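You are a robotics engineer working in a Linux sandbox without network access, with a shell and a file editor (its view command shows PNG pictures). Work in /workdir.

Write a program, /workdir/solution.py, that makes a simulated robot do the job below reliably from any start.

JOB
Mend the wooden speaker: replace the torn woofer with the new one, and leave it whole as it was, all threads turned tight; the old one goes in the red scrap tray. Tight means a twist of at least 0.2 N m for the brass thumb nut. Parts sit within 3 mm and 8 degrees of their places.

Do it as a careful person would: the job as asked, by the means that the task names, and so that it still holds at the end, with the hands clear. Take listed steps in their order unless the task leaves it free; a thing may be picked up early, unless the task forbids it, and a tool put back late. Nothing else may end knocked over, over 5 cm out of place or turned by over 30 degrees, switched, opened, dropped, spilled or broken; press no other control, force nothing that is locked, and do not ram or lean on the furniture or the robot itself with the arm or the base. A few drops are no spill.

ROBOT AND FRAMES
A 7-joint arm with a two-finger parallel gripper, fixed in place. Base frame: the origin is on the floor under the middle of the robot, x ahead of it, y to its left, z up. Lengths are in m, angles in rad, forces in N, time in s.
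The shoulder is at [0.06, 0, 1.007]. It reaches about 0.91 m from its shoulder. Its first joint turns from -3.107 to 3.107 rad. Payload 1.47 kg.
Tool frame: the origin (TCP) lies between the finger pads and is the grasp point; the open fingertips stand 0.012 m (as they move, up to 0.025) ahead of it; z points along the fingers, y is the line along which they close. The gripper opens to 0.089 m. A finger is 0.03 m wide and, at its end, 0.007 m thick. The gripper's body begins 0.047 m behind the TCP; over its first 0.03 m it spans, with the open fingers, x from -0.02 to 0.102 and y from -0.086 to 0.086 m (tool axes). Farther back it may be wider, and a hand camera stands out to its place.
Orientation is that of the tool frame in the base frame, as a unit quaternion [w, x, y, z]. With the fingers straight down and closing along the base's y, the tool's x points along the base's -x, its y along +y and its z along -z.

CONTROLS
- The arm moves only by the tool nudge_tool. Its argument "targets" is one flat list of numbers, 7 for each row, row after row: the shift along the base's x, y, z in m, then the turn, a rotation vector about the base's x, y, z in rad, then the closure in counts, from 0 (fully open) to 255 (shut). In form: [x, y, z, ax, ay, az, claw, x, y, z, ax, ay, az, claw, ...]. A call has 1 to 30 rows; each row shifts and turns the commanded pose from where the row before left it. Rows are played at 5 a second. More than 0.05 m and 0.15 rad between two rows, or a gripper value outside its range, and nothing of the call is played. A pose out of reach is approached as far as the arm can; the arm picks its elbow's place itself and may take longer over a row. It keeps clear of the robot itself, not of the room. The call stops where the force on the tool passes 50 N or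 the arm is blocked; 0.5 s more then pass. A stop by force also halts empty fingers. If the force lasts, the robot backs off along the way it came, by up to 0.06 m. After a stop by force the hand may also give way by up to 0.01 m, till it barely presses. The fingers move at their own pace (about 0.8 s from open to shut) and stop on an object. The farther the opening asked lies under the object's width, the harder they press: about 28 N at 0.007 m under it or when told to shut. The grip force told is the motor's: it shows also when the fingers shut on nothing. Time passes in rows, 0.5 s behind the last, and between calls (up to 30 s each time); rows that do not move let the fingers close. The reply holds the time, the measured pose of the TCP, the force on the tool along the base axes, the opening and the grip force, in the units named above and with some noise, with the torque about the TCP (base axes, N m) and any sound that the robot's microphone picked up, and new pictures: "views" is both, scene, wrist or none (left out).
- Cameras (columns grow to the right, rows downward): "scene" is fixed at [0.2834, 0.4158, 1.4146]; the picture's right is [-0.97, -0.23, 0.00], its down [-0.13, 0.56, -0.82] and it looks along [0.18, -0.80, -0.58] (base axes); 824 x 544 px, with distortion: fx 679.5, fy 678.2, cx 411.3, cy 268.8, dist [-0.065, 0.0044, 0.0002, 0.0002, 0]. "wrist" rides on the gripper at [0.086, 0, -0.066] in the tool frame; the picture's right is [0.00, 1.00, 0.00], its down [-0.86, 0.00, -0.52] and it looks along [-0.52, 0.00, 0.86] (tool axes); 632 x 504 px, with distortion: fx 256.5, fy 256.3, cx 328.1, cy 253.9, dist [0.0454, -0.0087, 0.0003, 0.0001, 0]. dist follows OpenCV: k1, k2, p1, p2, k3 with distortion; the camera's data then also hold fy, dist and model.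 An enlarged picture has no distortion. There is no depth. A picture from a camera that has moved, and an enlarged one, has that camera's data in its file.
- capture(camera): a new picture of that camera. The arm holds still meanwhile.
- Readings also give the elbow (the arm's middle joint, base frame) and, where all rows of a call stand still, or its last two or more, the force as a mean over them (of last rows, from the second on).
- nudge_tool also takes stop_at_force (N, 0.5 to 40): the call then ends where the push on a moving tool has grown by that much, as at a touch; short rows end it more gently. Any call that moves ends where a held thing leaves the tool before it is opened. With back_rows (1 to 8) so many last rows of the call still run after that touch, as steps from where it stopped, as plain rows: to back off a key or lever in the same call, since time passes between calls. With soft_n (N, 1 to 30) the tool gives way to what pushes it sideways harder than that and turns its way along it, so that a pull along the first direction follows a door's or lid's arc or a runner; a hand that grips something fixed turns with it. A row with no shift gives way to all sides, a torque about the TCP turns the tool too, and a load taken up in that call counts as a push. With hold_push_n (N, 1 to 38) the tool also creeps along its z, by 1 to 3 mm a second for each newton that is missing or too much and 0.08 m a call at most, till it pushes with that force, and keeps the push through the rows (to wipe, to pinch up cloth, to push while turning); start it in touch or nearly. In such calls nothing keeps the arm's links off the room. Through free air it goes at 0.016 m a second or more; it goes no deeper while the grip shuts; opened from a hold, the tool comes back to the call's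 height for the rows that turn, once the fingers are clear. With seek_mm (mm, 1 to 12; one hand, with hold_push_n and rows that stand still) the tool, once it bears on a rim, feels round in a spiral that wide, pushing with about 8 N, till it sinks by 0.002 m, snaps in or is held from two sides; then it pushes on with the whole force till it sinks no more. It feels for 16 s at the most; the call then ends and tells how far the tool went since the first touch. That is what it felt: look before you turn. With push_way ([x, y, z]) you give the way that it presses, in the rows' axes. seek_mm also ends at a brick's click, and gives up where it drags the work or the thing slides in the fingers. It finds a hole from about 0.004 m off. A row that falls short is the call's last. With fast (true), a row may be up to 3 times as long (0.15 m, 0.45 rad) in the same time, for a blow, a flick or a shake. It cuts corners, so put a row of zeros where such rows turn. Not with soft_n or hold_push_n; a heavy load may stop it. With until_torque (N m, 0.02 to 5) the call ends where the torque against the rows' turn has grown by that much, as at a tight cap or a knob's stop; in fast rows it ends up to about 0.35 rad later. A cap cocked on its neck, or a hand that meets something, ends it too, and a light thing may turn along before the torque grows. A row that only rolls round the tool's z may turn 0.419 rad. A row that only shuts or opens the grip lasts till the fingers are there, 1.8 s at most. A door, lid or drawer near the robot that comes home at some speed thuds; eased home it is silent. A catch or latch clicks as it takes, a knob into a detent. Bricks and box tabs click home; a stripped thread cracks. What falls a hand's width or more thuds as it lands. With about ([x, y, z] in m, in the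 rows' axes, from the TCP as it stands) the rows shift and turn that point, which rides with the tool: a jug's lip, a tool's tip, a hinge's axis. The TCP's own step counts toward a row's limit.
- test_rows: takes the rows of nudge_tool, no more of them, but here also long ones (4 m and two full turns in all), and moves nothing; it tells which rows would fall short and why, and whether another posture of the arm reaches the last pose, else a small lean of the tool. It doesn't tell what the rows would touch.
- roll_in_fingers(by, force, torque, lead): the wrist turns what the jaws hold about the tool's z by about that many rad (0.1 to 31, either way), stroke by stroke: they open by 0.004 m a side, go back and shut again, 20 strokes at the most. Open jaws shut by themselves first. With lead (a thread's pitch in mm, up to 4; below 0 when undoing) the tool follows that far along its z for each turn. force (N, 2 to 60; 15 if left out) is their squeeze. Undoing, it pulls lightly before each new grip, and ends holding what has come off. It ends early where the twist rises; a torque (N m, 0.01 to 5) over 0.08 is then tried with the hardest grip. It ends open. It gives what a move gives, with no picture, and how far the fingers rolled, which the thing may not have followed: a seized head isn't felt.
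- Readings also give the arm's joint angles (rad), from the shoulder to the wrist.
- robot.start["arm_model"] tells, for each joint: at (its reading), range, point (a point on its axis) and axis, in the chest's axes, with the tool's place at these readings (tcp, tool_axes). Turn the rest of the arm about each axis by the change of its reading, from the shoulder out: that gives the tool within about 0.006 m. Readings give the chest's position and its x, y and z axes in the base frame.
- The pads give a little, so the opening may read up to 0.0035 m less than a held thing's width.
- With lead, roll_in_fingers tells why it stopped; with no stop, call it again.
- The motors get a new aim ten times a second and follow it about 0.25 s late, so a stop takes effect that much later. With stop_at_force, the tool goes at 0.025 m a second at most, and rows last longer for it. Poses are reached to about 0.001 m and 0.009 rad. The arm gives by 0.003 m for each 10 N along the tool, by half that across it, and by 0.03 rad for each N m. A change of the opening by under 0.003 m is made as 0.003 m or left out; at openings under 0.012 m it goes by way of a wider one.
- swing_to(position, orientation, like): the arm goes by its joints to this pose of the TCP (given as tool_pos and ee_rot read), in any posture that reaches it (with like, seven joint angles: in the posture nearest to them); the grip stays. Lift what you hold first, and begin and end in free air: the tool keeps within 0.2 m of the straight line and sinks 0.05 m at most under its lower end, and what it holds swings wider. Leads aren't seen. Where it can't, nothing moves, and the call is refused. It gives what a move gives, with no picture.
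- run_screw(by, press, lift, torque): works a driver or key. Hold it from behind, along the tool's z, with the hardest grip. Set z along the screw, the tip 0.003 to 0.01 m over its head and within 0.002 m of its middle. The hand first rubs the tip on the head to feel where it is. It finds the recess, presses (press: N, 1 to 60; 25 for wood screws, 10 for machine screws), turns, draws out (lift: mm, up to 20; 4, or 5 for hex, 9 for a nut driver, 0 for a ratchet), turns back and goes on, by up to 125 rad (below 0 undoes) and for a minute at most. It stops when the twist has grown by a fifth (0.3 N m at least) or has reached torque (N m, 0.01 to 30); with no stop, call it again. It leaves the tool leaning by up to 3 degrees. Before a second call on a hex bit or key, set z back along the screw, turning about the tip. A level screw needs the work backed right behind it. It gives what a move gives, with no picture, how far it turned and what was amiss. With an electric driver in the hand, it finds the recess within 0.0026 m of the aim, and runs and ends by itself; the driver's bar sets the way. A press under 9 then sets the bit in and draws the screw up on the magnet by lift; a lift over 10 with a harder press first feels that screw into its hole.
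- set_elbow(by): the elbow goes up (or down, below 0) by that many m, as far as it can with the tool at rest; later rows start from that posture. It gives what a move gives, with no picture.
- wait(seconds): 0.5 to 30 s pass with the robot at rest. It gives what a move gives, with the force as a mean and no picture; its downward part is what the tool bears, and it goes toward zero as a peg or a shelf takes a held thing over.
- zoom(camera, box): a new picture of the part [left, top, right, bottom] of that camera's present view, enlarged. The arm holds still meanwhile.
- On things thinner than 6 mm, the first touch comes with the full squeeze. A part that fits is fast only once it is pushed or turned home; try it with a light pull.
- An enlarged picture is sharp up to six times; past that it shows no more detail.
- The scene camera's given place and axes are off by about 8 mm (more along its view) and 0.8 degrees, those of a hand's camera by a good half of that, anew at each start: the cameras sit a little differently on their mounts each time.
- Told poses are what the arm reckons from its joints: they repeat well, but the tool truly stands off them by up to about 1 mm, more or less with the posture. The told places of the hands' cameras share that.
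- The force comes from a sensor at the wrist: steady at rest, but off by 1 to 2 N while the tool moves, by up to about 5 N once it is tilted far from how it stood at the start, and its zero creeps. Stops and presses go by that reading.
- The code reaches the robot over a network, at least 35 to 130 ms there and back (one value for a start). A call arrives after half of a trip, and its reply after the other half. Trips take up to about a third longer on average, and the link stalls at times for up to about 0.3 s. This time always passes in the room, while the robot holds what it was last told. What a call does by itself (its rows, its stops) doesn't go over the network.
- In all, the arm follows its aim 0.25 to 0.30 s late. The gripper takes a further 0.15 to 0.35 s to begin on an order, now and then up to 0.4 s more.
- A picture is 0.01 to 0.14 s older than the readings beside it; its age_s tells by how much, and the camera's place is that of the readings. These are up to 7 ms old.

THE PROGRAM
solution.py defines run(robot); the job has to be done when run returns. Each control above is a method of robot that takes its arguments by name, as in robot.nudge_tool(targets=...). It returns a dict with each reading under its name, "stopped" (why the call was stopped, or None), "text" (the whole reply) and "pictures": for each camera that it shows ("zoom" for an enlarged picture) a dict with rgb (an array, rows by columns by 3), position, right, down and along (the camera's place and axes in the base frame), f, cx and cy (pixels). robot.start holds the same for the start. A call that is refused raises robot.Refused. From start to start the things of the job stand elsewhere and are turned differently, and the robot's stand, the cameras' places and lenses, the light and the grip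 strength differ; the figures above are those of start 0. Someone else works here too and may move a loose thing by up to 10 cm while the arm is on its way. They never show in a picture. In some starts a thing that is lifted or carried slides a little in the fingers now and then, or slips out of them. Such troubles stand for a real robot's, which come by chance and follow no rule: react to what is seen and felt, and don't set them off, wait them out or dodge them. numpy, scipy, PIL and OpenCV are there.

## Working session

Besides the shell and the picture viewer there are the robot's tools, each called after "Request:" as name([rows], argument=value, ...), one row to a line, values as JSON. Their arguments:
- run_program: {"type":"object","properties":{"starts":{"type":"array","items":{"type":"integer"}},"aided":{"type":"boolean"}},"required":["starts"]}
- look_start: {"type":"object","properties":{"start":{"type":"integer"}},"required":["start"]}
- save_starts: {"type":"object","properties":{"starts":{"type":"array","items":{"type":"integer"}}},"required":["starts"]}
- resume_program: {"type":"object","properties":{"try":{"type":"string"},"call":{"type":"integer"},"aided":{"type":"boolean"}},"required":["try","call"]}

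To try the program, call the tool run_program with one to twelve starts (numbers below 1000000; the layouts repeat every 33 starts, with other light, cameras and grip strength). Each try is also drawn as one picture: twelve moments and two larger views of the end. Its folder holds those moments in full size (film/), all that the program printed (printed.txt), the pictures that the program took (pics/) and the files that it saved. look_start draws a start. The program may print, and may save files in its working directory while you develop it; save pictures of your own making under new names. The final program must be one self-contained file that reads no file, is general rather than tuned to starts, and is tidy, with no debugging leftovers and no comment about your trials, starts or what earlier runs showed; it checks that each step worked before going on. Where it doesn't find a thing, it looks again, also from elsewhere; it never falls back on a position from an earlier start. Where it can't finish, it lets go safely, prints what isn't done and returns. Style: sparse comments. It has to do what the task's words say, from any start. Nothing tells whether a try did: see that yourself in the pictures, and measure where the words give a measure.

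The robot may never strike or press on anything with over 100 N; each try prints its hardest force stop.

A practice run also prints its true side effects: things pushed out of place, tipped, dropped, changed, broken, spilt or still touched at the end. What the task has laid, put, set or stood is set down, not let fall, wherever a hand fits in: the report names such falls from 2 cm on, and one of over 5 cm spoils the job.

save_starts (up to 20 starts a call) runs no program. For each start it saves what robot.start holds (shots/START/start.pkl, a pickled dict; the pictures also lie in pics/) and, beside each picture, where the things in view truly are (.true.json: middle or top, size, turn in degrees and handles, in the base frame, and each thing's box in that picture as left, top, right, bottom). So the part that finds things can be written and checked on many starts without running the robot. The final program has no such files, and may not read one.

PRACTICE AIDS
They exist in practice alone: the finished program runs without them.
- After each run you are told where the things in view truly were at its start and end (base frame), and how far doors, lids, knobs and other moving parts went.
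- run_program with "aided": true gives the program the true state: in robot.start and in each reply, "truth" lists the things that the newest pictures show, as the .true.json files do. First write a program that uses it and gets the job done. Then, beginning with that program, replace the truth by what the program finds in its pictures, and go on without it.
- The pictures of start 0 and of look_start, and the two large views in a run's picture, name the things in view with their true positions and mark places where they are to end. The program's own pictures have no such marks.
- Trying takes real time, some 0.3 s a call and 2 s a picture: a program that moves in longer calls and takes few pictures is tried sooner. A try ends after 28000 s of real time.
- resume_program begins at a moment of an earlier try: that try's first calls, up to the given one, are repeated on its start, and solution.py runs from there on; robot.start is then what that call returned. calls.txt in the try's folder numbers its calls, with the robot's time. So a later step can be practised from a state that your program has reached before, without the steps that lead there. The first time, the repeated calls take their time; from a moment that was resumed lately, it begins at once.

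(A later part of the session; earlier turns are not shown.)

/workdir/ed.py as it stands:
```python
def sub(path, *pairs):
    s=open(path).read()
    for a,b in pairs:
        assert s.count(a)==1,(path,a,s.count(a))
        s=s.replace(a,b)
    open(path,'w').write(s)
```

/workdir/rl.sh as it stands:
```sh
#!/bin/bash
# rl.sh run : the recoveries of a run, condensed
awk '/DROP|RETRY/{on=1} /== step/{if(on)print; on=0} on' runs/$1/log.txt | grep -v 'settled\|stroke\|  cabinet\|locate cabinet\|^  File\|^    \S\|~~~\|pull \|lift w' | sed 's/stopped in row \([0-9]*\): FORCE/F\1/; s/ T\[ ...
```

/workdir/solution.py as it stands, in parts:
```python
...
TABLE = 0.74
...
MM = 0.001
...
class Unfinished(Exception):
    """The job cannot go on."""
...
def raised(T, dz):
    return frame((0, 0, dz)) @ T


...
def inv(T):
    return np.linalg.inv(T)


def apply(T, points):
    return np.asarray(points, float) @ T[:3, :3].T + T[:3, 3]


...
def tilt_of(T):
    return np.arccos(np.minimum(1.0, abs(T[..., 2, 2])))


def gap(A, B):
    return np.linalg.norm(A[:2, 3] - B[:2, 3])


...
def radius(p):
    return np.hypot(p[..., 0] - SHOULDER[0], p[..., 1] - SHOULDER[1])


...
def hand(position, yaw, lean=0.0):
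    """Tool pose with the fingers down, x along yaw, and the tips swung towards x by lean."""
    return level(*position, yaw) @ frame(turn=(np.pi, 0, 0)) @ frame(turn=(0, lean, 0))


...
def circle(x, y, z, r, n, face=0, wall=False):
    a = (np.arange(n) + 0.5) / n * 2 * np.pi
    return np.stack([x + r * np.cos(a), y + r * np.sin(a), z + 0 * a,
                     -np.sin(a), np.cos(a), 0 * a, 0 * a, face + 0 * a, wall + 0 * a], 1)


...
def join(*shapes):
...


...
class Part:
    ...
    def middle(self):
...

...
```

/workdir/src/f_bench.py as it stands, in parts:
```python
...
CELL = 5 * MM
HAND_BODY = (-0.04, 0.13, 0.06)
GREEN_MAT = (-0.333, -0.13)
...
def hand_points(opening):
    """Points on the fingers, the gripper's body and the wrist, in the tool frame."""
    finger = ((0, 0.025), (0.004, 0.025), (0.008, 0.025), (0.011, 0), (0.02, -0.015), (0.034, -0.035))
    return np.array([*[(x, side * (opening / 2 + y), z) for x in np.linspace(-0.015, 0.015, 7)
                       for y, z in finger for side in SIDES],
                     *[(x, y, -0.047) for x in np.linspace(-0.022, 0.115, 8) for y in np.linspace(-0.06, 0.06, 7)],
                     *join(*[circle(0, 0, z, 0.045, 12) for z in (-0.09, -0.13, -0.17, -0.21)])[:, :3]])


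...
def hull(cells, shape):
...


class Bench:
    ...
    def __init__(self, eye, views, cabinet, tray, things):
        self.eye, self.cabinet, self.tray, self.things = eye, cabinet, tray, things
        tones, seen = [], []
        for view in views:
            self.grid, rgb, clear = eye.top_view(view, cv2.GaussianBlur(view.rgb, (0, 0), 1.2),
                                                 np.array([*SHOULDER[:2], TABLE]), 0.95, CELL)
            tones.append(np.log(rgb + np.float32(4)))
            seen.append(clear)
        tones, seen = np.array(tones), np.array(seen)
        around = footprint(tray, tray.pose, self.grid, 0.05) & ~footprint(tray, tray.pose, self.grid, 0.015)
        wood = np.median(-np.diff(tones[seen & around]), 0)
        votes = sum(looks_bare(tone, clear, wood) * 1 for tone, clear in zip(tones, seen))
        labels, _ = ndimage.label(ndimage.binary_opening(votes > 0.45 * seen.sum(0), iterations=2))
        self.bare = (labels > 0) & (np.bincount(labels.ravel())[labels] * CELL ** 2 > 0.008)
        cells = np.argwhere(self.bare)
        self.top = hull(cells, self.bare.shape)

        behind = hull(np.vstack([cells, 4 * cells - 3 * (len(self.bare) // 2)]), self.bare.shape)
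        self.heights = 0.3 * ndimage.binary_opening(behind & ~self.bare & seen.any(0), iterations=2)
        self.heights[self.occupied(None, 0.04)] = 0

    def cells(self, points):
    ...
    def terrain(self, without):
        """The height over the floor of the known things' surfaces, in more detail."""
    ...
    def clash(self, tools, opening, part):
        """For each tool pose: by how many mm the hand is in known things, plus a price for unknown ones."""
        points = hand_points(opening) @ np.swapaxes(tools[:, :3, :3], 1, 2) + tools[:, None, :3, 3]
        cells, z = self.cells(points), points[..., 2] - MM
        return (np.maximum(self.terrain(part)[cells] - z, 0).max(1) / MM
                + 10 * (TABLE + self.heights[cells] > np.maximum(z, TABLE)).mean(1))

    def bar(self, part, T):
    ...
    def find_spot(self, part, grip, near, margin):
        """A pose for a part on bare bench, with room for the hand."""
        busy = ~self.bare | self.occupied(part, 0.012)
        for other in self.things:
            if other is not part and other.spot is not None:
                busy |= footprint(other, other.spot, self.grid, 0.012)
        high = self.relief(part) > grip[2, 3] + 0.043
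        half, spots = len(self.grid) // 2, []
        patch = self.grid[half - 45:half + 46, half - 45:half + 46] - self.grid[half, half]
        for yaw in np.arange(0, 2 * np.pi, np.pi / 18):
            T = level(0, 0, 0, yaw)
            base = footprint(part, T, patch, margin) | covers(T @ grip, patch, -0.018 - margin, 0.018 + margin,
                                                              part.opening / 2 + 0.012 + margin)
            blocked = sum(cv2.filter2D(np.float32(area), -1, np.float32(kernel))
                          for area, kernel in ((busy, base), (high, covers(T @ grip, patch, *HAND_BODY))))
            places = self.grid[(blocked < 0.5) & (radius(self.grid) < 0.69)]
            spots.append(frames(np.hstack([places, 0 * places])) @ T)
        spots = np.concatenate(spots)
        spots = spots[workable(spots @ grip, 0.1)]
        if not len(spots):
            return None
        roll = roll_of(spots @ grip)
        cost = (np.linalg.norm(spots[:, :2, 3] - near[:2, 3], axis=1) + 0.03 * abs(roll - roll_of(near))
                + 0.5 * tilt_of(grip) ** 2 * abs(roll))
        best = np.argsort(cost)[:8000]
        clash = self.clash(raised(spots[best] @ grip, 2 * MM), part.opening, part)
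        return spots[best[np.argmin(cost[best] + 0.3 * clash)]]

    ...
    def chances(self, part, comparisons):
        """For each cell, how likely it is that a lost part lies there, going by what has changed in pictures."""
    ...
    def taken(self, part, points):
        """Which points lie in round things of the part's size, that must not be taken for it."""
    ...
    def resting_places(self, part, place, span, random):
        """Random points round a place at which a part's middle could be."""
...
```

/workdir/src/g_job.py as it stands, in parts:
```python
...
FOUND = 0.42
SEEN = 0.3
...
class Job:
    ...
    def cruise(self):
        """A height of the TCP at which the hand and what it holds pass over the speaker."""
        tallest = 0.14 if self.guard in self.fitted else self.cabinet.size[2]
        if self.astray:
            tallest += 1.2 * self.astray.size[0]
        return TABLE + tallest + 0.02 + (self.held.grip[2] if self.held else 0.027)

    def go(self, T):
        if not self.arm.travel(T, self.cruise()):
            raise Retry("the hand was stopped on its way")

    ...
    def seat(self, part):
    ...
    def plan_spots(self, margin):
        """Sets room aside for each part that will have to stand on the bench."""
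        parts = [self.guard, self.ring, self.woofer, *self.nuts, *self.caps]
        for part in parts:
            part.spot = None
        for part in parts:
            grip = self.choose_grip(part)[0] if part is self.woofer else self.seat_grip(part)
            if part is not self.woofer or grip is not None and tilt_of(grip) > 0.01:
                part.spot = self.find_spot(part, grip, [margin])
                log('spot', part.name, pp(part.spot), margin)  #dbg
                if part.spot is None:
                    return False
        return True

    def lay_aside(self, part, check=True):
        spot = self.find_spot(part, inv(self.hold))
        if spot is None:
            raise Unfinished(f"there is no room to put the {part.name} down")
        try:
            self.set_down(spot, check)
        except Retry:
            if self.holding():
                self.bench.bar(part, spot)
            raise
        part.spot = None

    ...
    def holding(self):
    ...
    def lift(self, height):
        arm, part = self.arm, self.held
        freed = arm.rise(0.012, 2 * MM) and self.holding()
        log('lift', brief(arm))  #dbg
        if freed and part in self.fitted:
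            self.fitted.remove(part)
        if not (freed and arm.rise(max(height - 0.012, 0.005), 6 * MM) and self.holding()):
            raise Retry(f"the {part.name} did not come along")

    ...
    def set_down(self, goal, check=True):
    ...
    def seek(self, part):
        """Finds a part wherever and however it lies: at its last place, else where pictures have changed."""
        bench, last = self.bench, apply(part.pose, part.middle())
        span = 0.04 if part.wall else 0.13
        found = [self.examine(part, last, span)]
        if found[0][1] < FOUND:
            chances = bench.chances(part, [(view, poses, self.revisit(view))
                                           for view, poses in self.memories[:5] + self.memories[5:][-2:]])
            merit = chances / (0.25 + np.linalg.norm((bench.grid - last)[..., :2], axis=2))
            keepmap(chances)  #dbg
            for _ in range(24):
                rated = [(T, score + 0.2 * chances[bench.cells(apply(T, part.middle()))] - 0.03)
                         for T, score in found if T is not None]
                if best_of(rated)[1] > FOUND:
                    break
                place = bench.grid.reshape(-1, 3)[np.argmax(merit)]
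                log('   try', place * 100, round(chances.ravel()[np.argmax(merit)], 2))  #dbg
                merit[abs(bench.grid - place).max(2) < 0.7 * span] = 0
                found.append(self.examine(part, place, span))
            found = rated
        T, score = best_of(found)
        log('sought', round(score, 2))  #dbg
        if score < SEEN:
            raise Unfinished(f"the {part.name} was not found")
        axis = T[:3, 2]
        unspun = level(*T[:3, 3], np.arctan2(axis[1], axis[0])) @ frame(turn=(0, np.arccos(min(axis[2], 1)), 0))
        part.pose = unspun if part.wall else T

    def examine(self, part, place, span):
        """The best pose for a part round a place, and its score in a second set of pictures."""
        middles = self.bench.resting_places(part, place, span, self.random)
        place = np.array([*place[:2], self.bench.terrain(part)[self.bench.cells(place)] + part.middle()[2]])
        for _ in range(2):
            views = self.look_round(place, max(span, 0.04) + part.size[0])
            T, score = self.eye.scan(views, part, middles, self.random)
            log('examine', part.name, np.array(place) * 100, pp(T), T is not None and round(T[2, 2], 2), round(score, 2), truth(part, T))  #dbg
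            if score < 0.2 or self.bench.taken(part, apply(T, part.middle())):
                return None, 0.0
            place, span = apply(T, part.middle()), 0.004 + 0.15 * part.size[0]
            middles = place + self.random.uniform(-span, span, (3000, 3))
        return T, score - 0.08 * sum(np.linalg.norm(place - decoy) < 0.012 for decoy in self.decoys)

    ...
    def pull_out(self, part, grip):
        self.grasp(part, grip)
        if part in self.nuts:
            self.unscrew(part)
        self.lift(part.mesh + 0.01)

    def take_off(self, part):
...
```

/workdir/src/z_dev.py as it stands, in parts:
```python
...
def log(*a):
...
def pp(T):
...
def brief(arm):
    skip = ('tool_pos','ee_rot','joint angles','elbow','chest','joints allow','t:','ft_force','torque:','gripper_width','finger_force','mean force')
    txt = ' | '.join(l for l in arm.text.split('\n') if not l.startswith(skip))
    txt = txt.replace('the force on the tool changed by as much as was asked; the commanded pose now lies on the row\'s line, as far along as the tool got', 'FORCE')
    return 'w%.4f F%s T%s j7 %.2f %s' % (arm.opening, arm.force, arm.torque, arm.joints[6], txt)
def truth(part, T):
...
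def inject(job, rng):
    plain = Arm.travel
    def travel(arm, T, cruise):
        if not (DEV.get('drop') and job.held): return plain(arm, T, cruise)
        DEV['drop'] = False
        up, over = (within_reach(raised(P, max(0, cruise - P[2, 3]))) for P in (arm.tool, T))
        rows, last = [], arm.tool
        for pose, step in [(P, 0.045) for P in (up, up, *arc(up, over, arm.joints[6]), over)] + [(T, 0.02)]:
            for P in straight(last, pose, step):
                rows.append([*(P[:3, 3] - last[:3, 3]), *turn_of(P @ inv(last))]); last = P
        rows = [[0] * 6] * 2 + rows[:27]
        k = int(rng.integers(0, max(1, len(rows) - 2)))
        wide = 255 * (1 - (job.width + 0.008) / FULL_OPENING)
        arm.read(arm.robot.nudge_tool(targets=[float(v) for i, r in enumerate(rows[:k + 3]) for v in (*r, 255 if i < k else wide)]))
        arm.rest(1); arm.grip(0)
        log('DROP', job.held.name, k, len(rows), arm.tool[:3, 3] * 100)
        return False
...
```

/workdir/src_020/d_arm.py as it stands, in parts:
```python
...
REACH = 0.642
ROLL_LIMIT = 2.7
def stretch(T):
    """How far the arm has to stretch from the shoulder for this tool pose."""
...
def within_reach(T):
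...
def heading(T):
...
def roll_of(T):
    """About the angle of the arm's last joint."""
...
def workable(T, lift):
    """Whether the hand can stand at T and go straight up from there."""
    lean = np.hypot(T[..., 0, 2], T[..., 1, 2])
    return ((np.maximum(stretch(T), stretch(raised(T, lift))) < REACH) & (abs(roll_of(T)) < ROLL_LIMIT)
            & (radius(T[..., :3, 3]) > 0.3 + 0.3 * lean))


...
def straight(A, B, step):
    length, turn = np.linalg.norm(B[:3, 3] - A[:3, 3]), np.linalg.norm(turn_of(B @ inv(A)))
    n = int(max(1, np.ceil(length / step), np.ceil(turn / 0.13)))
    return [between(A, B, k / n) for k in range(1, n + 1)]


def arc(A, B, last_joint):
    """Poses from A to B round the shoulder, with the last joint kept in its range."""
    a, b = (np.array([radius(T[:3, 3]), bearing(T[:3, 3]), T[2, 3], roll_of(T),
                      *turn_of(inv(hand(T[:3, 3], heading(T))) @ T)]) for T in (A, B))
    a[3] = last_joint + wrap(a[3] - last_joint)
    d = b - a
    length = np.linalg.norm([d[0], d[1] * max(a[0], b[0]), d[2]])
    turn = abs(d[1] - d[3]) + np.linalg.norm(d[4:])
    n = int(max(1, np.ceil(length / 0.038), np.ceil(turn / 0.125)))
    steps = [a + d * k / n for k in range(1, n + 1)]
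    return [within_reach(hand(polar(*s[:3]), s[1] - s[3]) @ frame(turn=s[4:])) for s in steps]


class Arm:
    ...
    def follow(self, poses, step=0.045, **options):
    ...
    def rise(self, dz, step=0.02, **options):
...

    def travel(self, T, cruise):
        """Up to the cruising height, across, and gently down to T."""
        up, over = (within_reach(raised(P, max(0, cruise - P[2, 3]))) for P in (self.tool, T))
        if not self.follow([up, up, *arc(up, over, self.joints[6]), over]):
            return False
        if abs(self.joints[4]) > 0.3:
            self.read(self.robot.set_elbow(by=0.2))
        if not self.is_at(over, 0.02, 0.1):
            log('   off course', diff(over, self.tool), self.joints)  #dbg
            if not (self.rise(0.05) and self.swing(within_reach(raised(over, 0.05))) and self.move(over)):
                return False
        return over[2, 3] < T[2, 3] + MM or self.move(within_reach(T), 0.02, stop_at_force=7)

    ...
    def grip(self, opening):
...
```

View /workdir/m0.png

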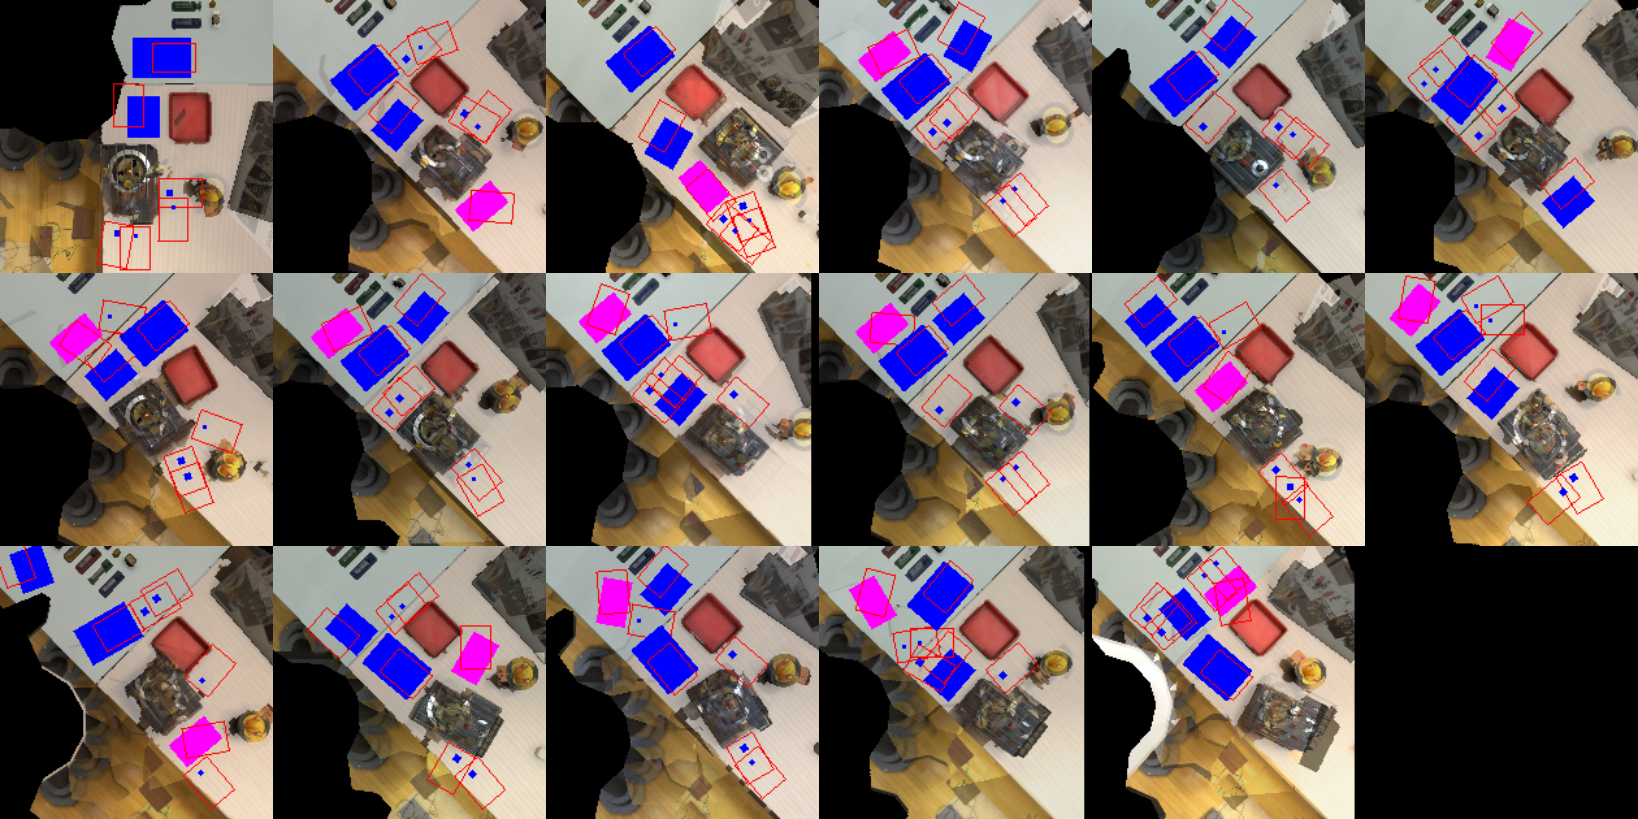

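```bash
cd /workdir && python - <<'EOF'
from ed import sub
sub('src/d_arm.py',
('''    lean = np.hypot(T[..., 0, 2], T[..., 1, 2])
    return ((np.maximum(stretch(T), stretch(raised(T, lift))) < REACH) & (abs(roll_of(T)) < ROLL_LIMIT)
            & (radius(T[..., :3, 3]) > 0.3 + 0.3 * lean))
''','''    lean, roll = np.hypot(T[..., 0, 2], T[..., 1, 2]), abs(roll_of(T))
    # Unless the hand leans sideways, the wrist's joint hangs under it.
    wrist = T[..., 2, 3] - 0.247 * T[..., 2, 2] - 0.076 * lean * (abs(roll - 1.6) > 0.45)
    return ((np.maximum(stretch(T), stretch(raised(T, lift))) < REACH) & (roll < ROLL_LIMIT)
            & (radius(T[..., :3, 3]) > 0.3 + 0.25 * lean) & (wrist > TABLE + 0.105))


def erect(T):
    """A steeply leaning hand stands up before it travels."""
    return within_reach(hand(T[:3, 3], heading(T))) if tilt_of(T) > 0.85 and radius(T[:3, 3]) < 0.75 else T
'''),
("def arc(A, B, last_joint):","def arc(A, B, last_joint, step):"),
("np.ceil(length / 0.038)","np.ceil(length / step)"),
('''    def travel(self, T, cruise):''','''    def travel(self, T, cruise, step):'''),
('''        if not self.follow([up, up, *arc(up, over, self.joints[6]), over]):
            return False
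''','''        if not self.follow([up, erect(up)] if tilt_of(up) > 0.85 else [], step):
            return False
        if not self.follow([erect(up), erect(up), *arc(erect(up), erect(over), self.joints[6], step), over]):
            return False
'''))
sub('src/d_arm.py',
('''        if not self.follow([up, erect(up)] if tilt_of(up) > 0.85 else [], step):
            return False
        if not self.follow([erect(up), erect(up), *arc(erect(up), erect(over), self.joints[6], step), over]):
''','''        if not self.follow([up, erect(up), *arc(erect(up), erect(over), self.joints[6], step), over]):
'''))
sub('src/f_bench.py',
("HAND_BODY = (-0.04, 0.13, 0.06)","HAND_BODY = (-0.04, 0.13, 0.072)"),
("for y in np.linspace(-0.06, 0.06, 7)],","for y in np.linspace(-0.07, 0.07, 8)],"),
("""*join(*[circle(0, 0, z, 0.045, 12) for z in (-0.09, -0.13, -0.17, -0.21)])[:, :3]])""",
 """*join(*[circle(0, 0, z, 0.048, 12) for z in (-0.09, -0.13, -0.17, -0.21, -0.25, -0.29)])[:, :3],
                     *[(0, y, z) for y in np.linspace(-0.13, 0.13, 8) for z in (-0.21, -0.25, -0.29)]])"""),
("""        self.top = hull(cells, self.bare.shape)
""","""        self.top = hull(cells, self.bare.shape)
        self.brink = np.exp(-ndimage.distance_transform_edt(self.top) * CELL / 0.07)
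"""),
("""        return (np.maximum(self.terrain(part)[cells] - z, 0).max(1) / MM
                + 10 * (TABLE + self.heights[cells] > np.maximum(z, TABLE)).mean(1))
""","""        unknown = TABLE + self.heights[cells] > np.maximum(z, TABLE)
        return np.maximum(self.terrain(part)[cells] - z, 0).max(1) / MM + 2 * unknown.any(1) + 10 * unknown.mean(1)
"""),
('''        """A pose for a part on bare bench, with room for the hand."""''',
 '''        """A pose for a part on bare bench, with room for the hand, and a way to it clear of the bench's edge."""'''),
("""        roll = roll_of(spots @ grip)
        cost = (np.linalg.norm(spots[:, :2, 3] - near[:2, 3], axis=1) + 0.03 * abs(roll - roll_of(near))
                + 0.5 * tilt_of(grip) ** 2 * abs(roll))
""","""        roll, way = roll_of(spots @ grip), spots[:, :3, 3] - near[:3, 3]
        brink = np.mean([self.brink[self.cells(near[:3, 3] + share * way)] for share in (0.15, 0.3, 0.6, 1, 1)], 0)
        cost = (np.linalg.norm(way[:, :2], axis=1) + (2.0 if part.wall else 0.5) * brink
                + 0.03 * abs(roll - roll_of(near)) + 0.5 * tilt_of(grip) ** 2 * abs(roll))
"""))
sub('src/g_job.py',
("""        return TABLE + tallest + 0.02 + (self.held.grip[2] if self.held else 0.027)
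""","""        if not self.held:
            return TABLE + tallest + 0.047
        return TABLE + tallest + self.held.grip[2] + (0.012 if self.held.wall else 0.02)
"""),
("if not self.arm.travel(T, self.cruise()):","if not self.arm.travel(T, self.cruise(), 0.02 if self.held else 0.038):"),
("parts = [self.guard, self.ring, self.woofer, *self.nuts, *self.caps]","parts = [*self.nuts, self.guard, self.ring, self.woofer, *self.caps]"),
("""        arm, part = self.arm, self.held
        freed = arm.rise(0.012, 2 * MM) and self.holding()
""","""        arm, part = self.arm, self.held
        freed = arm.rise(min(height, 0.012), 2 * MM) and self.holding()
"""),
("""        if not (freed and arm.rise(max(height - 0.012, 0.005), 6 * MM) and self.holding()):
""","""        if not (freed and (height < 0.014 or arm.rise(height - 0.012, 6 * MM)) and self.holding()):
"""),
("""        self.lift(part.mesh + 0.01)
""","""        self.lift(max(0.005, (self.seat(part) @ grip)[2, 3] + part.mesh + 0.01 - self.arm.height)
                  if part in self.fitted else 0.02)
"""),
("""            for _ in range(24):
                rated = [(T, score + 0.2 * chances[bench.cells(apply(T, part.middle()))] - 0.03)
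                         for T, score in found if T is not None]
""","""            bonus = 0.2 * ndimage.maximum_filter(chances, 5) - 0.03
            for _ in range(16):
                rated = [(T, score + bonus[bench.cells(apply(T, part.middle()))]) for T, score in found if score]
"""),
("< 0.7 * span] = 0","< 0.85 * span] = 0"),
("""        if score < SEEN:
            raise Unfinished(f"the {part.name} was not found")
        axis""","""        if score < FOUND - 0.05:
            raise Unfinished(f"the {part.name} was not found")
        axis"""),
("""        middles = self.bench.resting_places(part, place, span, self.random)
""","""        middles = rests = self.bench.resting_places(part, place, span + 0.01, self.random)
"""),
("""            if score < 0.2 or self.bench.taken(part, apply(T, part.middle())):
                return None, 0.0
            place, span = apply(T, part.middle()), 0.004 + 0.15 * part.size[0]
""","""            if score < 0.2:
                return None, 0.0
            place, span = apply(T, part.middle()), 0.004 + 0.15 * part.size[0]
            if self.bench.taken(part, place) or np.linalg.norm(rests - place, axis=1).min() > span:
                return None, 0.0
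"""),
("""        return T, score - 0.08 * sum(""","""        score += 0.07 * (gap(T, self.seat(part)) < 3 * MM and T[2, 2] > 0.97)
        return T, score - 0.08 * sum("""),
("""        try:
            self.set_down(spot, check)""","""        log('aside', part.name, pp(spot), pp(spot @ inv(self.hold)), round(float(roll_of(spot @ inv(self.hold))), 2))  #dbg
        try:
            self.set_down(spot, check)"""),
)
sub('src/z_dev.py',("def travel(arm, T, cruise):","def travel(arm, T, cruise, pace):"),("return plain(arm, T, cruise)","return plain(arm, T, cruise, pace)"),("arc(up, over, arm.joints[6])","arc(up, over, arm.joints[6], pace)"),
("(arm.opening, arm.force, arm.torque, arm.joints[6], txt)","(arm.opening, arm.force, arm.torque, arm.joints[6], txt + (' J%s' % arm.joints if tilt_of(arm.tool) > .85 else ''))"))
EOF
sed -i 's/print(s,margin,len(got),.*/print(s,margin,len(got),[round(float(-.07*np.log(B.brink[B.cells(g[1][:3,3])])),2) for g in got],[round(float(gap(g[1],cab.pose)),2) for g in got],flush=True)/' t13.py
(python -W ignore t13.py $(seq 0 16) > o1.txt 2>&1 &  python -W ignore t13.py $(seq 17 32) > o2.txt 2>&1; wait); cat o1.txt o2.txt
```

```text
0 0.02 6 [0.18, 0.28, 0.28, 0.27, 0.17, 0.24] [0.25, 0.16, 0.2, 0.17, 0.21, 0.49]
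1 0.02 7 [0.14, 0.13, 0.31, 0.2, 0.16, 0.1, 0.25] [0.64, 0.22, 0.21, 0.19, 0.23, 0.2, 0.44]
2 0.02 7 [0.13, 0.16, 0.19, 0.19, 0.22, 0.12, 0.27] [0.26, 0.26, 0.15, 0.14, 0.35, 0.21, 0.51]
3 0.02 7 [0.14, 0.18, 0.19, 0.36, 0.17, 0.12, 0.21] [0.75, 0.58, 0.19, 0.38, 0.17, 0.21, 0.39]
4 0.02 6 [0.36, 0.3, 0.33, 0.32, 0.16, 0.19] [0.46, 0.17, 0.21, 0.25, 0.17, 0.36]
5 0.02 7 [0.11, 0.18, 0.21, 0.33, 0.22, 0.41, 0.17] [0.26, 0.53, 0.19, 0.34, 0.19, 0.39, 0.34]
6 0.02 7 [0.12, 0.18, 0.32, 0.26, 0.26, 0.4, 0.23] [0.23, 0.64, 0.27, 0.28, 0.21, 0.31, 0.45]
7 0.02 7 [0.13, 0.18, 0.19, 0.18, 0.35, 0.11, 0.25] [0.74, 0.56, 0.18, 0.18, 0.4, 0.21, 0.38]
8 0.02 7 [0.12, 0.16, 0.28, 0.2, 0.21, 0.13, 0.2] [0.91, 0.72, 0.18, 0.22, 0.29, 0.2, 0.5]
9 0.02 7 [0.13, 0.17, 0.21, 0.39, 0.29, 0.14, 0.21] [0.8, 0.59, 0.24, 0.43, 0.15, 0.18, 0.41]
10 None 4 [0.19, 0.18, 0.19, 0.23] [0.58, 0.17, 0.26, 0.41]
11 0.012 7 [0.09, 0.19, 0.18, 0.17, 0.32, 0.12, 0.22] [0.25, 0.67, 0.26, 0.18, 0.21, 0.21, 0.49]
12 0.02 7 [0.12, 0.16, 0.22, 0.28, 0.28, 0.35, 0.16] [0.26, 0.69, 0.2, 0.29, 0.18, 0.33, 0.34]
13 0.02 7 [0.15, 0.3, 0.32, 0.29, 0.34, 0.09, 0.15] [0.51, 0.5, 0.17, 0.25, 0.47, 0.24, 0.28]
14 0.02 7 [0.34, 0.14, 0.34, 0.19, 0.15, 0.22, 0.13] [0.5, 0.63, 0.21, 0.26, 0.19, 0.18, 0.42]
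15 0.02 7 [0.09, 0.23, 0.21, 0.38, 0.25, 0.21, 0.16] [0.25, 0.46, 0.23, 0.48, 0.16, 0.29, 0.69]
16 0.02 7 [0.13, 0.17, 0.2, 0.39, 0.31, 0.13, 0.15] [0.83, 0.67, 0.24, 0.51, 0.46, 0.22, 0.41]
17 0.02 7 [0.14, 0.13, 0.38, 0.38, 0.13, 0.47, 0.26] [0.71, 0.24, 0.18, 0.21, 0.21, 0.4, 0.5]
18 0.02 7 [0.14, 0.31, 0.3, 0.2, 0.13, 0.19, 0.15] [0.72, 0.56, 0.18, 0.2, 0.18, 0.52, 0.35]
19 0.02 7 [0.1, 0.17, 0.3, 0.2, 0.19, 0.39, 0.24] [0.25, 0.68, 0.18, 0.21, 0.29, 0.5, 0.49]
20 0.02 7 [0.14, 0.31, 0.3, 0.22, 0.15, 0.08, 0.13] [0.59, 0.45, 0.15, 0.22, 0.18, 0.18, 0.36]
21 0.02 7 [0.19, 0.42, 0.21, 0.13, 0.17, 0.15, 0.27] [0.71, 0.52, 0.22, 0.16, 0.19, 0.25, 0.47]
22 0.02 7 [0.36, 0.1, 0.3, 0.32, 0.32, 0.34, 0.23] [0.5, 0.25, 0.17, 0.18, 0.2, 0.24, 0.42]
23 0.02 7 [0.13, 0.17, 0.2, 0.35, 0.13, 0.13, 0.2] [0.85, 0.63, 0.24, 0.45, 0.2, 0.27, 0.44]
24 0.02 6 [0.17, 0.35, 0.31, 0.21, 0.23, 0.17] [0.39, 0.21, 0.27, 0.17, 0.25, 0.35]
25 0.012 7 [0.16, 0.12, 0.22, 0.18, 0.1, 0.12, 0.25] [0.69, 0.31, 0.23, 0.17, 0.22, 0.18, 0.52]
26 0.02 7 [0.14, 0.17, 0.2, 0.18, 0.3, 0.14, 0.23] [0.85, 0.67, 0.23, 0.3, 0.18, 0.21, 0.48]
27 0.02 7 [0.16, 0.17, 0.31, 0.21, 0.28, 0.21, 0.23] [0.85, 0.68, 0.19, 0.23, 0.26, 0.29, 0.49]
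28 0.02 7 [0.14, 0.15, 0.34, 0.25, 0.28, 0.22, 0.26] [0.78, 0.29, 0.25, 0.21, 0.3, 0.42, 0.59]
29 0.02 7 [0.38, 0.24, 0.35, 0.33, 0.32, 0.11, 0.15] [0.59, 0.56, 0.19, 0.22, 0.26, 0.23, 0.27]
30 0.02 6 [0.31, 0.32, 0.33, 0.32, 0.22, 0.2] [0.31, 0.2, 0.24, 0.17, 0.2, 0.3]
31 0.02 7 [0.15, 0.13, 0.37, 0.17, 0.33, 0.16, 0.19] [0.44, 0.28, 0.2, 0.17, 0.26, 0.16, 0.29]
32 0.02 7 [0.14, 0.17, 0.31, 0.3, 0.16, 0.14, 0.14] [0.22, 0.6, 0.17, 0.38, 0.19, 0.24, 0.4]
```

View /workdir/m0.png

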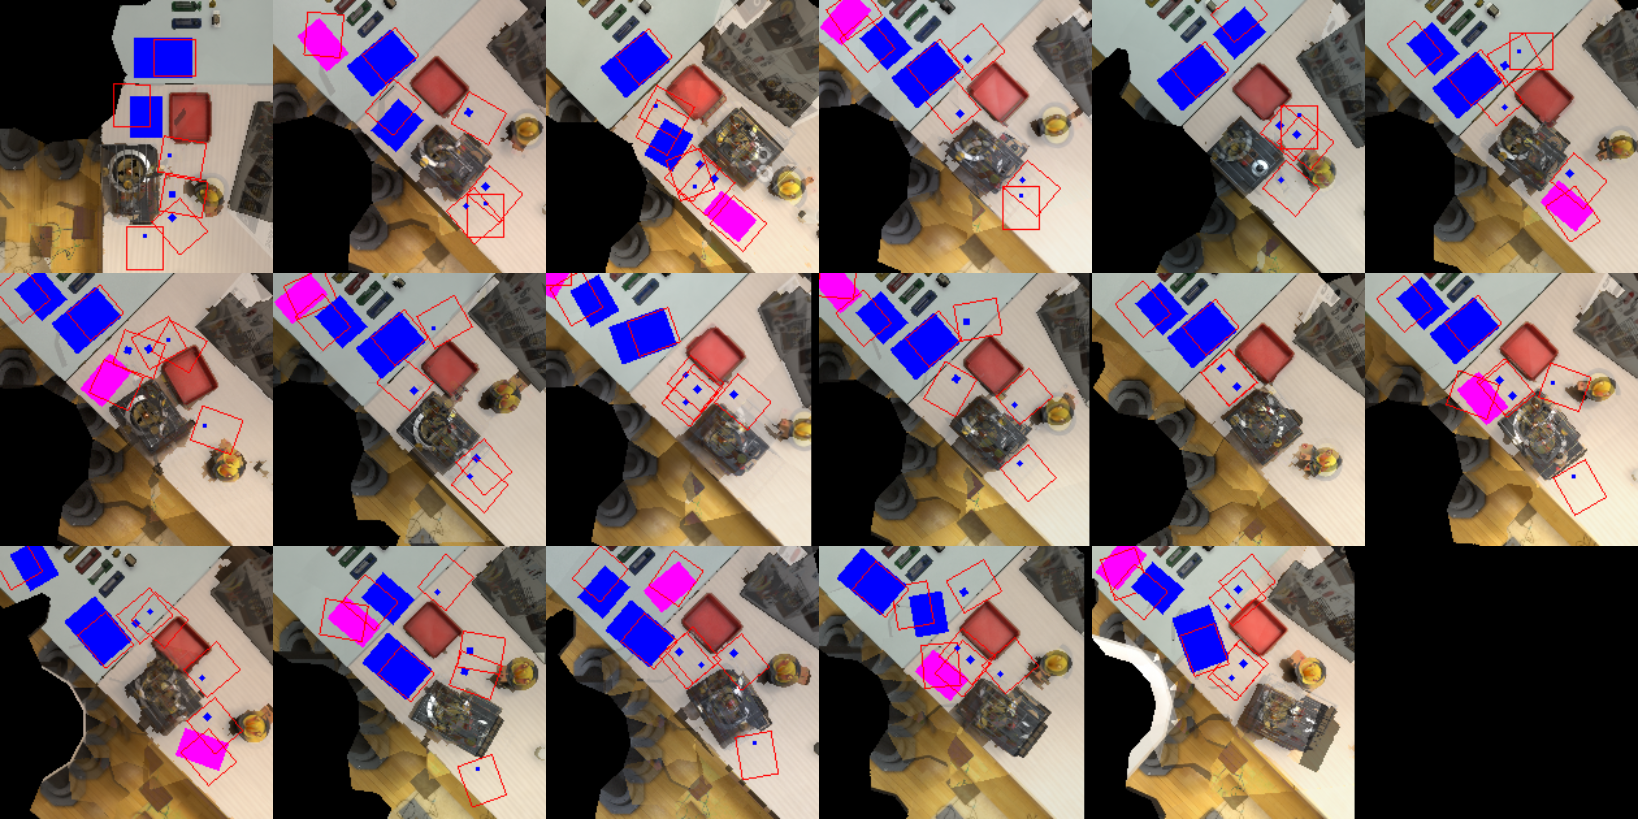

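```bash
cd /workdir && cat build.sh && wc -l src/*.py && cat src/a_core.py src/b_parts.py
```

```text
#!/bin/bash
# build.sh final | dev [STOP] [run_folder step]
cd /workdir
if [ "$1" = final ]; then cat src/[a-y]_*.py | grep -v '#dbg$' > solution.py
else cat src/[a-z]_*.py > solution.py
  [ -n "$2" ] && sed -i "s/^STOP = None/STOP = $2/" solution.py
  [ -n "$3" ] && sed -i "s/^RESUME = None/RESUME = ('$3', $4)/" solution.py
fi
python -m py_compile solution.py && wc -l solution.py
  127 src/a_core.py
  134 src/b_parts.py
  166 src/c_view.py
  156 src/d_arm.py
  217 src/e_eye.py
  193 src/f_bench.py
  764 src/g_job.py
  104 src/z_dev.py
 1861 total
"""Replace the torn woofer of the wooden speaker and put the speaker together again."""
from dataclasses import dataclass, field, replace
from itertools import product

import cv2
import numpy as np
from scipy import ndimage
from scipy.optimize import least_squares
from scipy.spatial.transform import Rotation

TABLE = 0.74
SHOULDER = np.array([0.06, 0.0, 1.007])
MM = 0.001
SIDES = (1, -1)


class Unfinished(Exception):
    """The job cannot go on."""


class Retry(Exception):
    """A step went wrong in a way that a fresh look and a fresh grip may mend."""


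# ---------------------------------------------------------------- frames

def wrap(angle):
    return (angle + np.pi) % (2 * np.pi) - np.pi


def frame(shift=(0, 0, 0), turn=(0, 0, 0)):
    T = np.eye(4)
    T[:3, :3] = Rotation.from_rotvec(turn).as_matrix()
    T[:3, 3] = shift
    return T


def frames(x):
    T = np.tile(np.eye(4), (len(x), 1, 1))
    T[:, :3, :3], T[:, :3, 3] = Rotation.from_rotvec(x[:, 3:]).as_matrix(), x[:, :3]
    return T


def level(x, y, z, yaw=0.0):
    return frame((x, y, z), (0, 0, yaw))


def raised(T, dz):
    return frame((0, 0, dz)) @ T


def moved_to(T, position):
    return frame(np.asarray(position) - T[:3, 3]) @ T


def inv(T):
    return np.linalg.inv(T)


def apply(T, points):
    return np.asarray(points, float) @ T[:3, :3].T + T[:3, 3]


def turn_of(T):
    return Rotation.from_matrix(T[:3, :3]).as_rotvec()


def yaw_of(T):
    return np.arctan2(T[1, 0], T[0, 0])


def tilt_of(T):
    return np.arccos(np.minimum(1.0, abs(T[..., 2, 2])))


def gap(A, B):
    return np.linalg.norm(A[:2, 3] - B[:2, 3])


def bearing(p):
    return np.arctan2(p[..., 1] - SHOULDER[1], p[..., 0] - SHOULDER[0])


def radius(p):
    return np.hypot(p[..., 0] - SHOULDER[0], p[..., 1] - SHOULDER[1])


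def polar(r, angle, z):
    return np.array([SHOULDER[0] + r * np.cos(angle), SHOULDER[1] + r * np.sin(angle), z])


def hand(position, yaw, lean=0.0):
    """Tool pose with the fingers down, x along yaw, and the tips swung towards x by lean."""
    return level(*position, yaw) @ frame(turn=(np.pi, 0, 0)) @ frame(turn=(0, lean, 0))


# ---------------------------------------------------------------- shapes
# A shape is an array of edge points: place (3), direction (3), the signed radius for the outline
# of a round rod, the face (1 top, -1 foot) that the edge needs to show, or else the wall beside it.

def circle(x, y, z, r, n, face=0, wall=False):
    a = (np.arange(n) + 0.5) / n * 2 * np.pi
    return np.stack([x + r * np.cos(a), y + r * np.sin(a), z + 0 * a,
                     -np.sin(a), np.cos(a), 0 * a, 0 * a, face + 0 * a, wall + 0 * a], 1)


def line(p, q, n, r=0.0):
    p, q = np.array(p, float), np.array(q, float)
    places = p + (np.arange(n)[:, None] + 0.5) / n * (q - p)
    return np.hstack([places, np.tile([*(q - p) / np.linalg.norm(q - p), r, 0, 0], (n, 1))])


def rod(p, q, n, r):
    return np.vstack([line(p, q, n, r), line(p, q, n, -r)])


def oblong(a, b, z, corner, n):
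    return join(*[line((corner - a, s * b, z), (a - corner, s * b, z), n) for s in SIDES],
                *[line((s * a, corner - b, z), (s * a, b - corner, z), int(n * b / a)) for s in SIDES])


def join(*shapes):
    return np.vstack(shapes)


def placed(T, shape):
    return np.hstack([apply(T, shape[:, :3]), shape[:, 3:6] @ T[:3, :3].T, shape[:, 6:]])


# ---------------------------------------------------------------- the speaker's parts
# Each part's frame lies at the middle of its foot; the cabinet's x points to the tweeter.

BORE = -0.036
STUD = 0.069
POST = (0.042, 0.018)
TWEETER = (0.086, 0, 0.084)
PEGS = ((0.107, 0.072, 0.092, 0.005), (-0.107, 0.072, 0.092, 0.005),       # sockets, studs and posts:
        (BORE, STUD, 0.113, 0.002), (*POST, 0.098, 0.002))                  # x, y, top and radius
PITCH = 1 * MM
TRAY_FLOOR = 4 * MM


@dataclass(eq=False)
class Part:
    name: str
    shape: np.ndarray
    rings: tuple                # centre and radii of the circles that it is first found by
    repeat: float               # the turn after which it looks the same, 0 if it is round
    size: tuple                 # half length, half width and height
    grip: tuple = (0, 0, 0)     # where the TCP goes
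    yaws: tuple = (0, np.pi)    # the ways the hand may face on it, best first
    width: float = 0.0
    opening: float = 0.0
    seat: np.ndarray = None     # its place in the cabinet
    mesh: float = 0.0           # how far over its seat it meets its posts, studs or sockets
    push: float = 0.0           # the force that takes it home
    snaps: bool = False
    colour: str = ""
    solid: np.ndarray = None    # the shape of a round part from any side
    wall: tuple = ()            # the heights between which a round part is widest
    off: np.ndarray = field(default_factory=frame)      # how it rests on the cabinet, from its seat
    pose: np.ndarray = None     # where it was last seen
    spot: np.ndarray = None     # where it is laid aside

    def middle(self):
        return np.array((0, 0, np.mean(self.wall)) if self.wall else self.rings[0], float)

    def has_knob(self):
        return abs(self.grip[0]) < self.width

    def alike(self, T):
        """The poses in which it looks as it does at T."""
        return [T @ level(0, 0, 0, yaw) for yaw in np.arange(0, 6.28, self.repeat or np.pi / 12)]

    def grips(self):
        """Tool poses in the part's frame; the hand leans only as far as it has to."""
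        for size in np.arange(0, 1.1 if self.name.endswith("woofer") else 0.45, 0.05):
            for lean in {size, -size}:
                corner = 0.025 * (np.cos(lean) - 1) + 0.014 * abs(np.sin(lean))
                for yaw in self.yaws:
                    yield level(*self.grip, yaw) @ hand((-0.014 * np.sin(lean), 0, corner), 0, lean)

    def odd_grips(self):
        """Tool poses in the part's frame for when it lies anyhow, and the width that each one grips."""
        if not self.wall:
            return [(T @ grip, self.width) for T in self.alike(np.eye(4)) for grip in self.grips()]
        grips, half = [], np.ptp(self.wall) / 2
        for depth, lean in product((0.008, 0.005, 0.0035), np.arange(-np.pi, np.pi, 0.1)):
            back = frame((0.005, 0, depth - 0.025 - half * abs(np.cos(lean))))
            grips += [(T @ hand(self.middle(), 0, lean) @ back, self.width) for T in self.alike(np.eye(4))]
            grips += [(level(0, 0, self.size[2] / 2, lean) @ frame((0, 0.026 * side - depth * side, 0),
                                                                   (side * np.pi / 2, 0, 0)), self.size[2])
                      for side in SIDES]
        return grips


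def apart(part, A, B):
    """How far the part's points lie from each other in two poses, at the most."""
    return np.linalg.norm(apply(A, part.shape[:, :3]) - apply(B, part.shape[:, :3]), axis=1).max()


def cabinet_part():
    shape = join(circle(*TWEETER, 0.026, 48), circle(*TWEETER, 0.0123, 20), oblong(0.12, 0.085, 0.081, 0.02, 16))
    return Part("cabinet", shape, (TWEETER, (0.026, 0.0123)), 2 * np.pi, (0.12, 0.085, 0.113))


def tray_part():
    shape = join(oblong(0.0875, 0.07, 0.03, 0.018, 14), oblong(0.0845, 0.067, 0.03, 0.018, 14))
    return Part("scrap tray", shape, ((0, 0, 0.02), ()), np.pi, (0.088, 0.07, 0.074))


def guard_part():
    wires = [rod((-0.1, y, 0.0415), (0.1, y, 0.0415), 14, 0.0012) for y in np.linspace(-0.05, 0.05, 6)]
    bars = [join(rod((-0.1, s * 0.072, 0.0412), (0.1, s * 0.072, 0.0412), 18, 0.0023),
                 rod((s * 0.107, -0.064, 0.0412), (s * 0.107, 0.064, 0.0412), 18, 0.0023),
                 rod((0, s * 0.02, 0.0407), (0, s * 0.066, 0.0407), 6, 0.0019)) for s in SIDES]
    legs = [rod((a * 0.107, b * 0.072, 0.016), (a * 0.107, b * 0.072, 0.032), 3, 0.0025)
            for a in SIDES for b in SIDES]
    return Part("wire guard", join(*wires, *bars, *legs, circle(0, 0, 0.057, 0.011, 36)),
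                ((0, 0, 0.057), (0.011,)), np.pi, (0.112, 0.077, 0.057), grip=(0, 0, 0.069),
                width=0.0296, opening=0.046, seat=level(0, 0, 0.083), mesh=0.009, push=30, snaps=True)


def cap_part(colour, side):
    shape = join(circle(0, 0, 0.0194, 0.007, 30), circle(0, 0, 0, 0.008, 30, -1, True),
                 rod((0, 0, 0.001), (0, 0, 0.012), 4, 0.0079))
    solid = join(circle(0, 0, 0.0194, 0.007, 24, 1, True), circle(0, 0, 0, 0.008, 24, -1, True),
                 circle(0, 0, 0, 0.0032, 14, -1), rod((0, 0, 0), (0, 0, 0.017), 9, 0.0079))
    return Part(colour + " cap", shape, ((0, 0, 0.0194), (0.0072,)), 0, (0.008, 0.008, 0.02),
                grip=(0.004, 0, 0.032), width=0.016, opening=0.022, seat=level(POST[0], side * POST[1], 0.086),
                mesh=0.012, push=22, snaps=True, colour=colour, solid=solid, wall=(0.001, 0.017))


def nut_part(side):
    shape = join(circle(0, 0, 0.014, 0.0123, 40), circle(0, 0, 0.014, 0.0033, 16))
    solid = join(circle(0, 0, 0.014, 0.0123, 32, 1, True), circle(0, 0, 0.014, 0.0033, 14, 1),
                 circle(0, 0, 0.006, 0.0127, 24, -1, True), circle(0, 0, 0, 0.008, 26, -1),
                 circle(0, 0, 0, 0.0033, 14, -1), rod((0, 0, 0.006), (0, 0, 0.013), 4, 0.013))
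    return Part("thumb nut", shape, ((0, 0, 0.014), (0.0123, 0.0033)), 0, (0.013, 0.013, 0.014),
                grip=(0, 0, 0.0285), width=0.0255, opening=0.038, seat=level(BORE, side * STUD, 0.098),
                mesh=0.015, colour="brass", solid=solid, wall=(0.006, 0.0135))


def ring_part():
    outer = circle(0, 0, 0.012, 0.0636, 90)
    ears = [join(circle(0, s * STUD, 0.012, 0.0036, 12), line((-0.01, s * 0.08, 0.012), (0.01, s * 0.08, 0.012), 8),
                 *[line((x, s * 0.065, 0.012), (x, s * 0.078, 0.012), 7) for x in (-0.012, 0.012)]) for s in SIDES]
    return Part("clamp ring", join(outer[abs(outer[:, 0]) > 0.014], circle(0, 0, 0.012, 0.0497, 70), *ears),
                ((0, 0, 0.012), (0.0636, 0.0497)), np.pi, (0.064, 0.08, 0.012), grip=(-0.0555, 0, 0.0275),
                yaws=(np.pi / 2, -np.pi / 2), width=0.016, opening=0.028, seat=level(BORE, 0, 0.086),
                mesh=0.027, push=5)


def woofer_part(name):
    tab = [join(circle(0.078, s * POST[1], 0.054, 0.0072, 16), circle(0.078, s * POST[1], 0.054, 0.0036, 10),
                line((0.056, s * 0.027, 0.054), (0.087, s * 0.027, 0.054), 10)) for s in SIDES]
    shape = join(circle(0, 0, 0.0523, 0.04, 70), circle(0, 0, 0.054, 0.056, 70), *tab,
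                 line((0.089, -0.025, 0.054), (0.089, 0.025, 0.054), 14))
    return Part(name, shape, ((0, 0, 0.053), (0.04, 0.056)), 2 * np.pi, (0.089, 0.056, 0.069), grip=(0, 0, 0.071),
                yaws=tuple(sorted(np.arange(-12, 12) * np.pi / 12, key=abs)), width=0.022, opening=0.04,
                seat=level(BORE, 0, 0.032), mesh=0.05, push=6)
```

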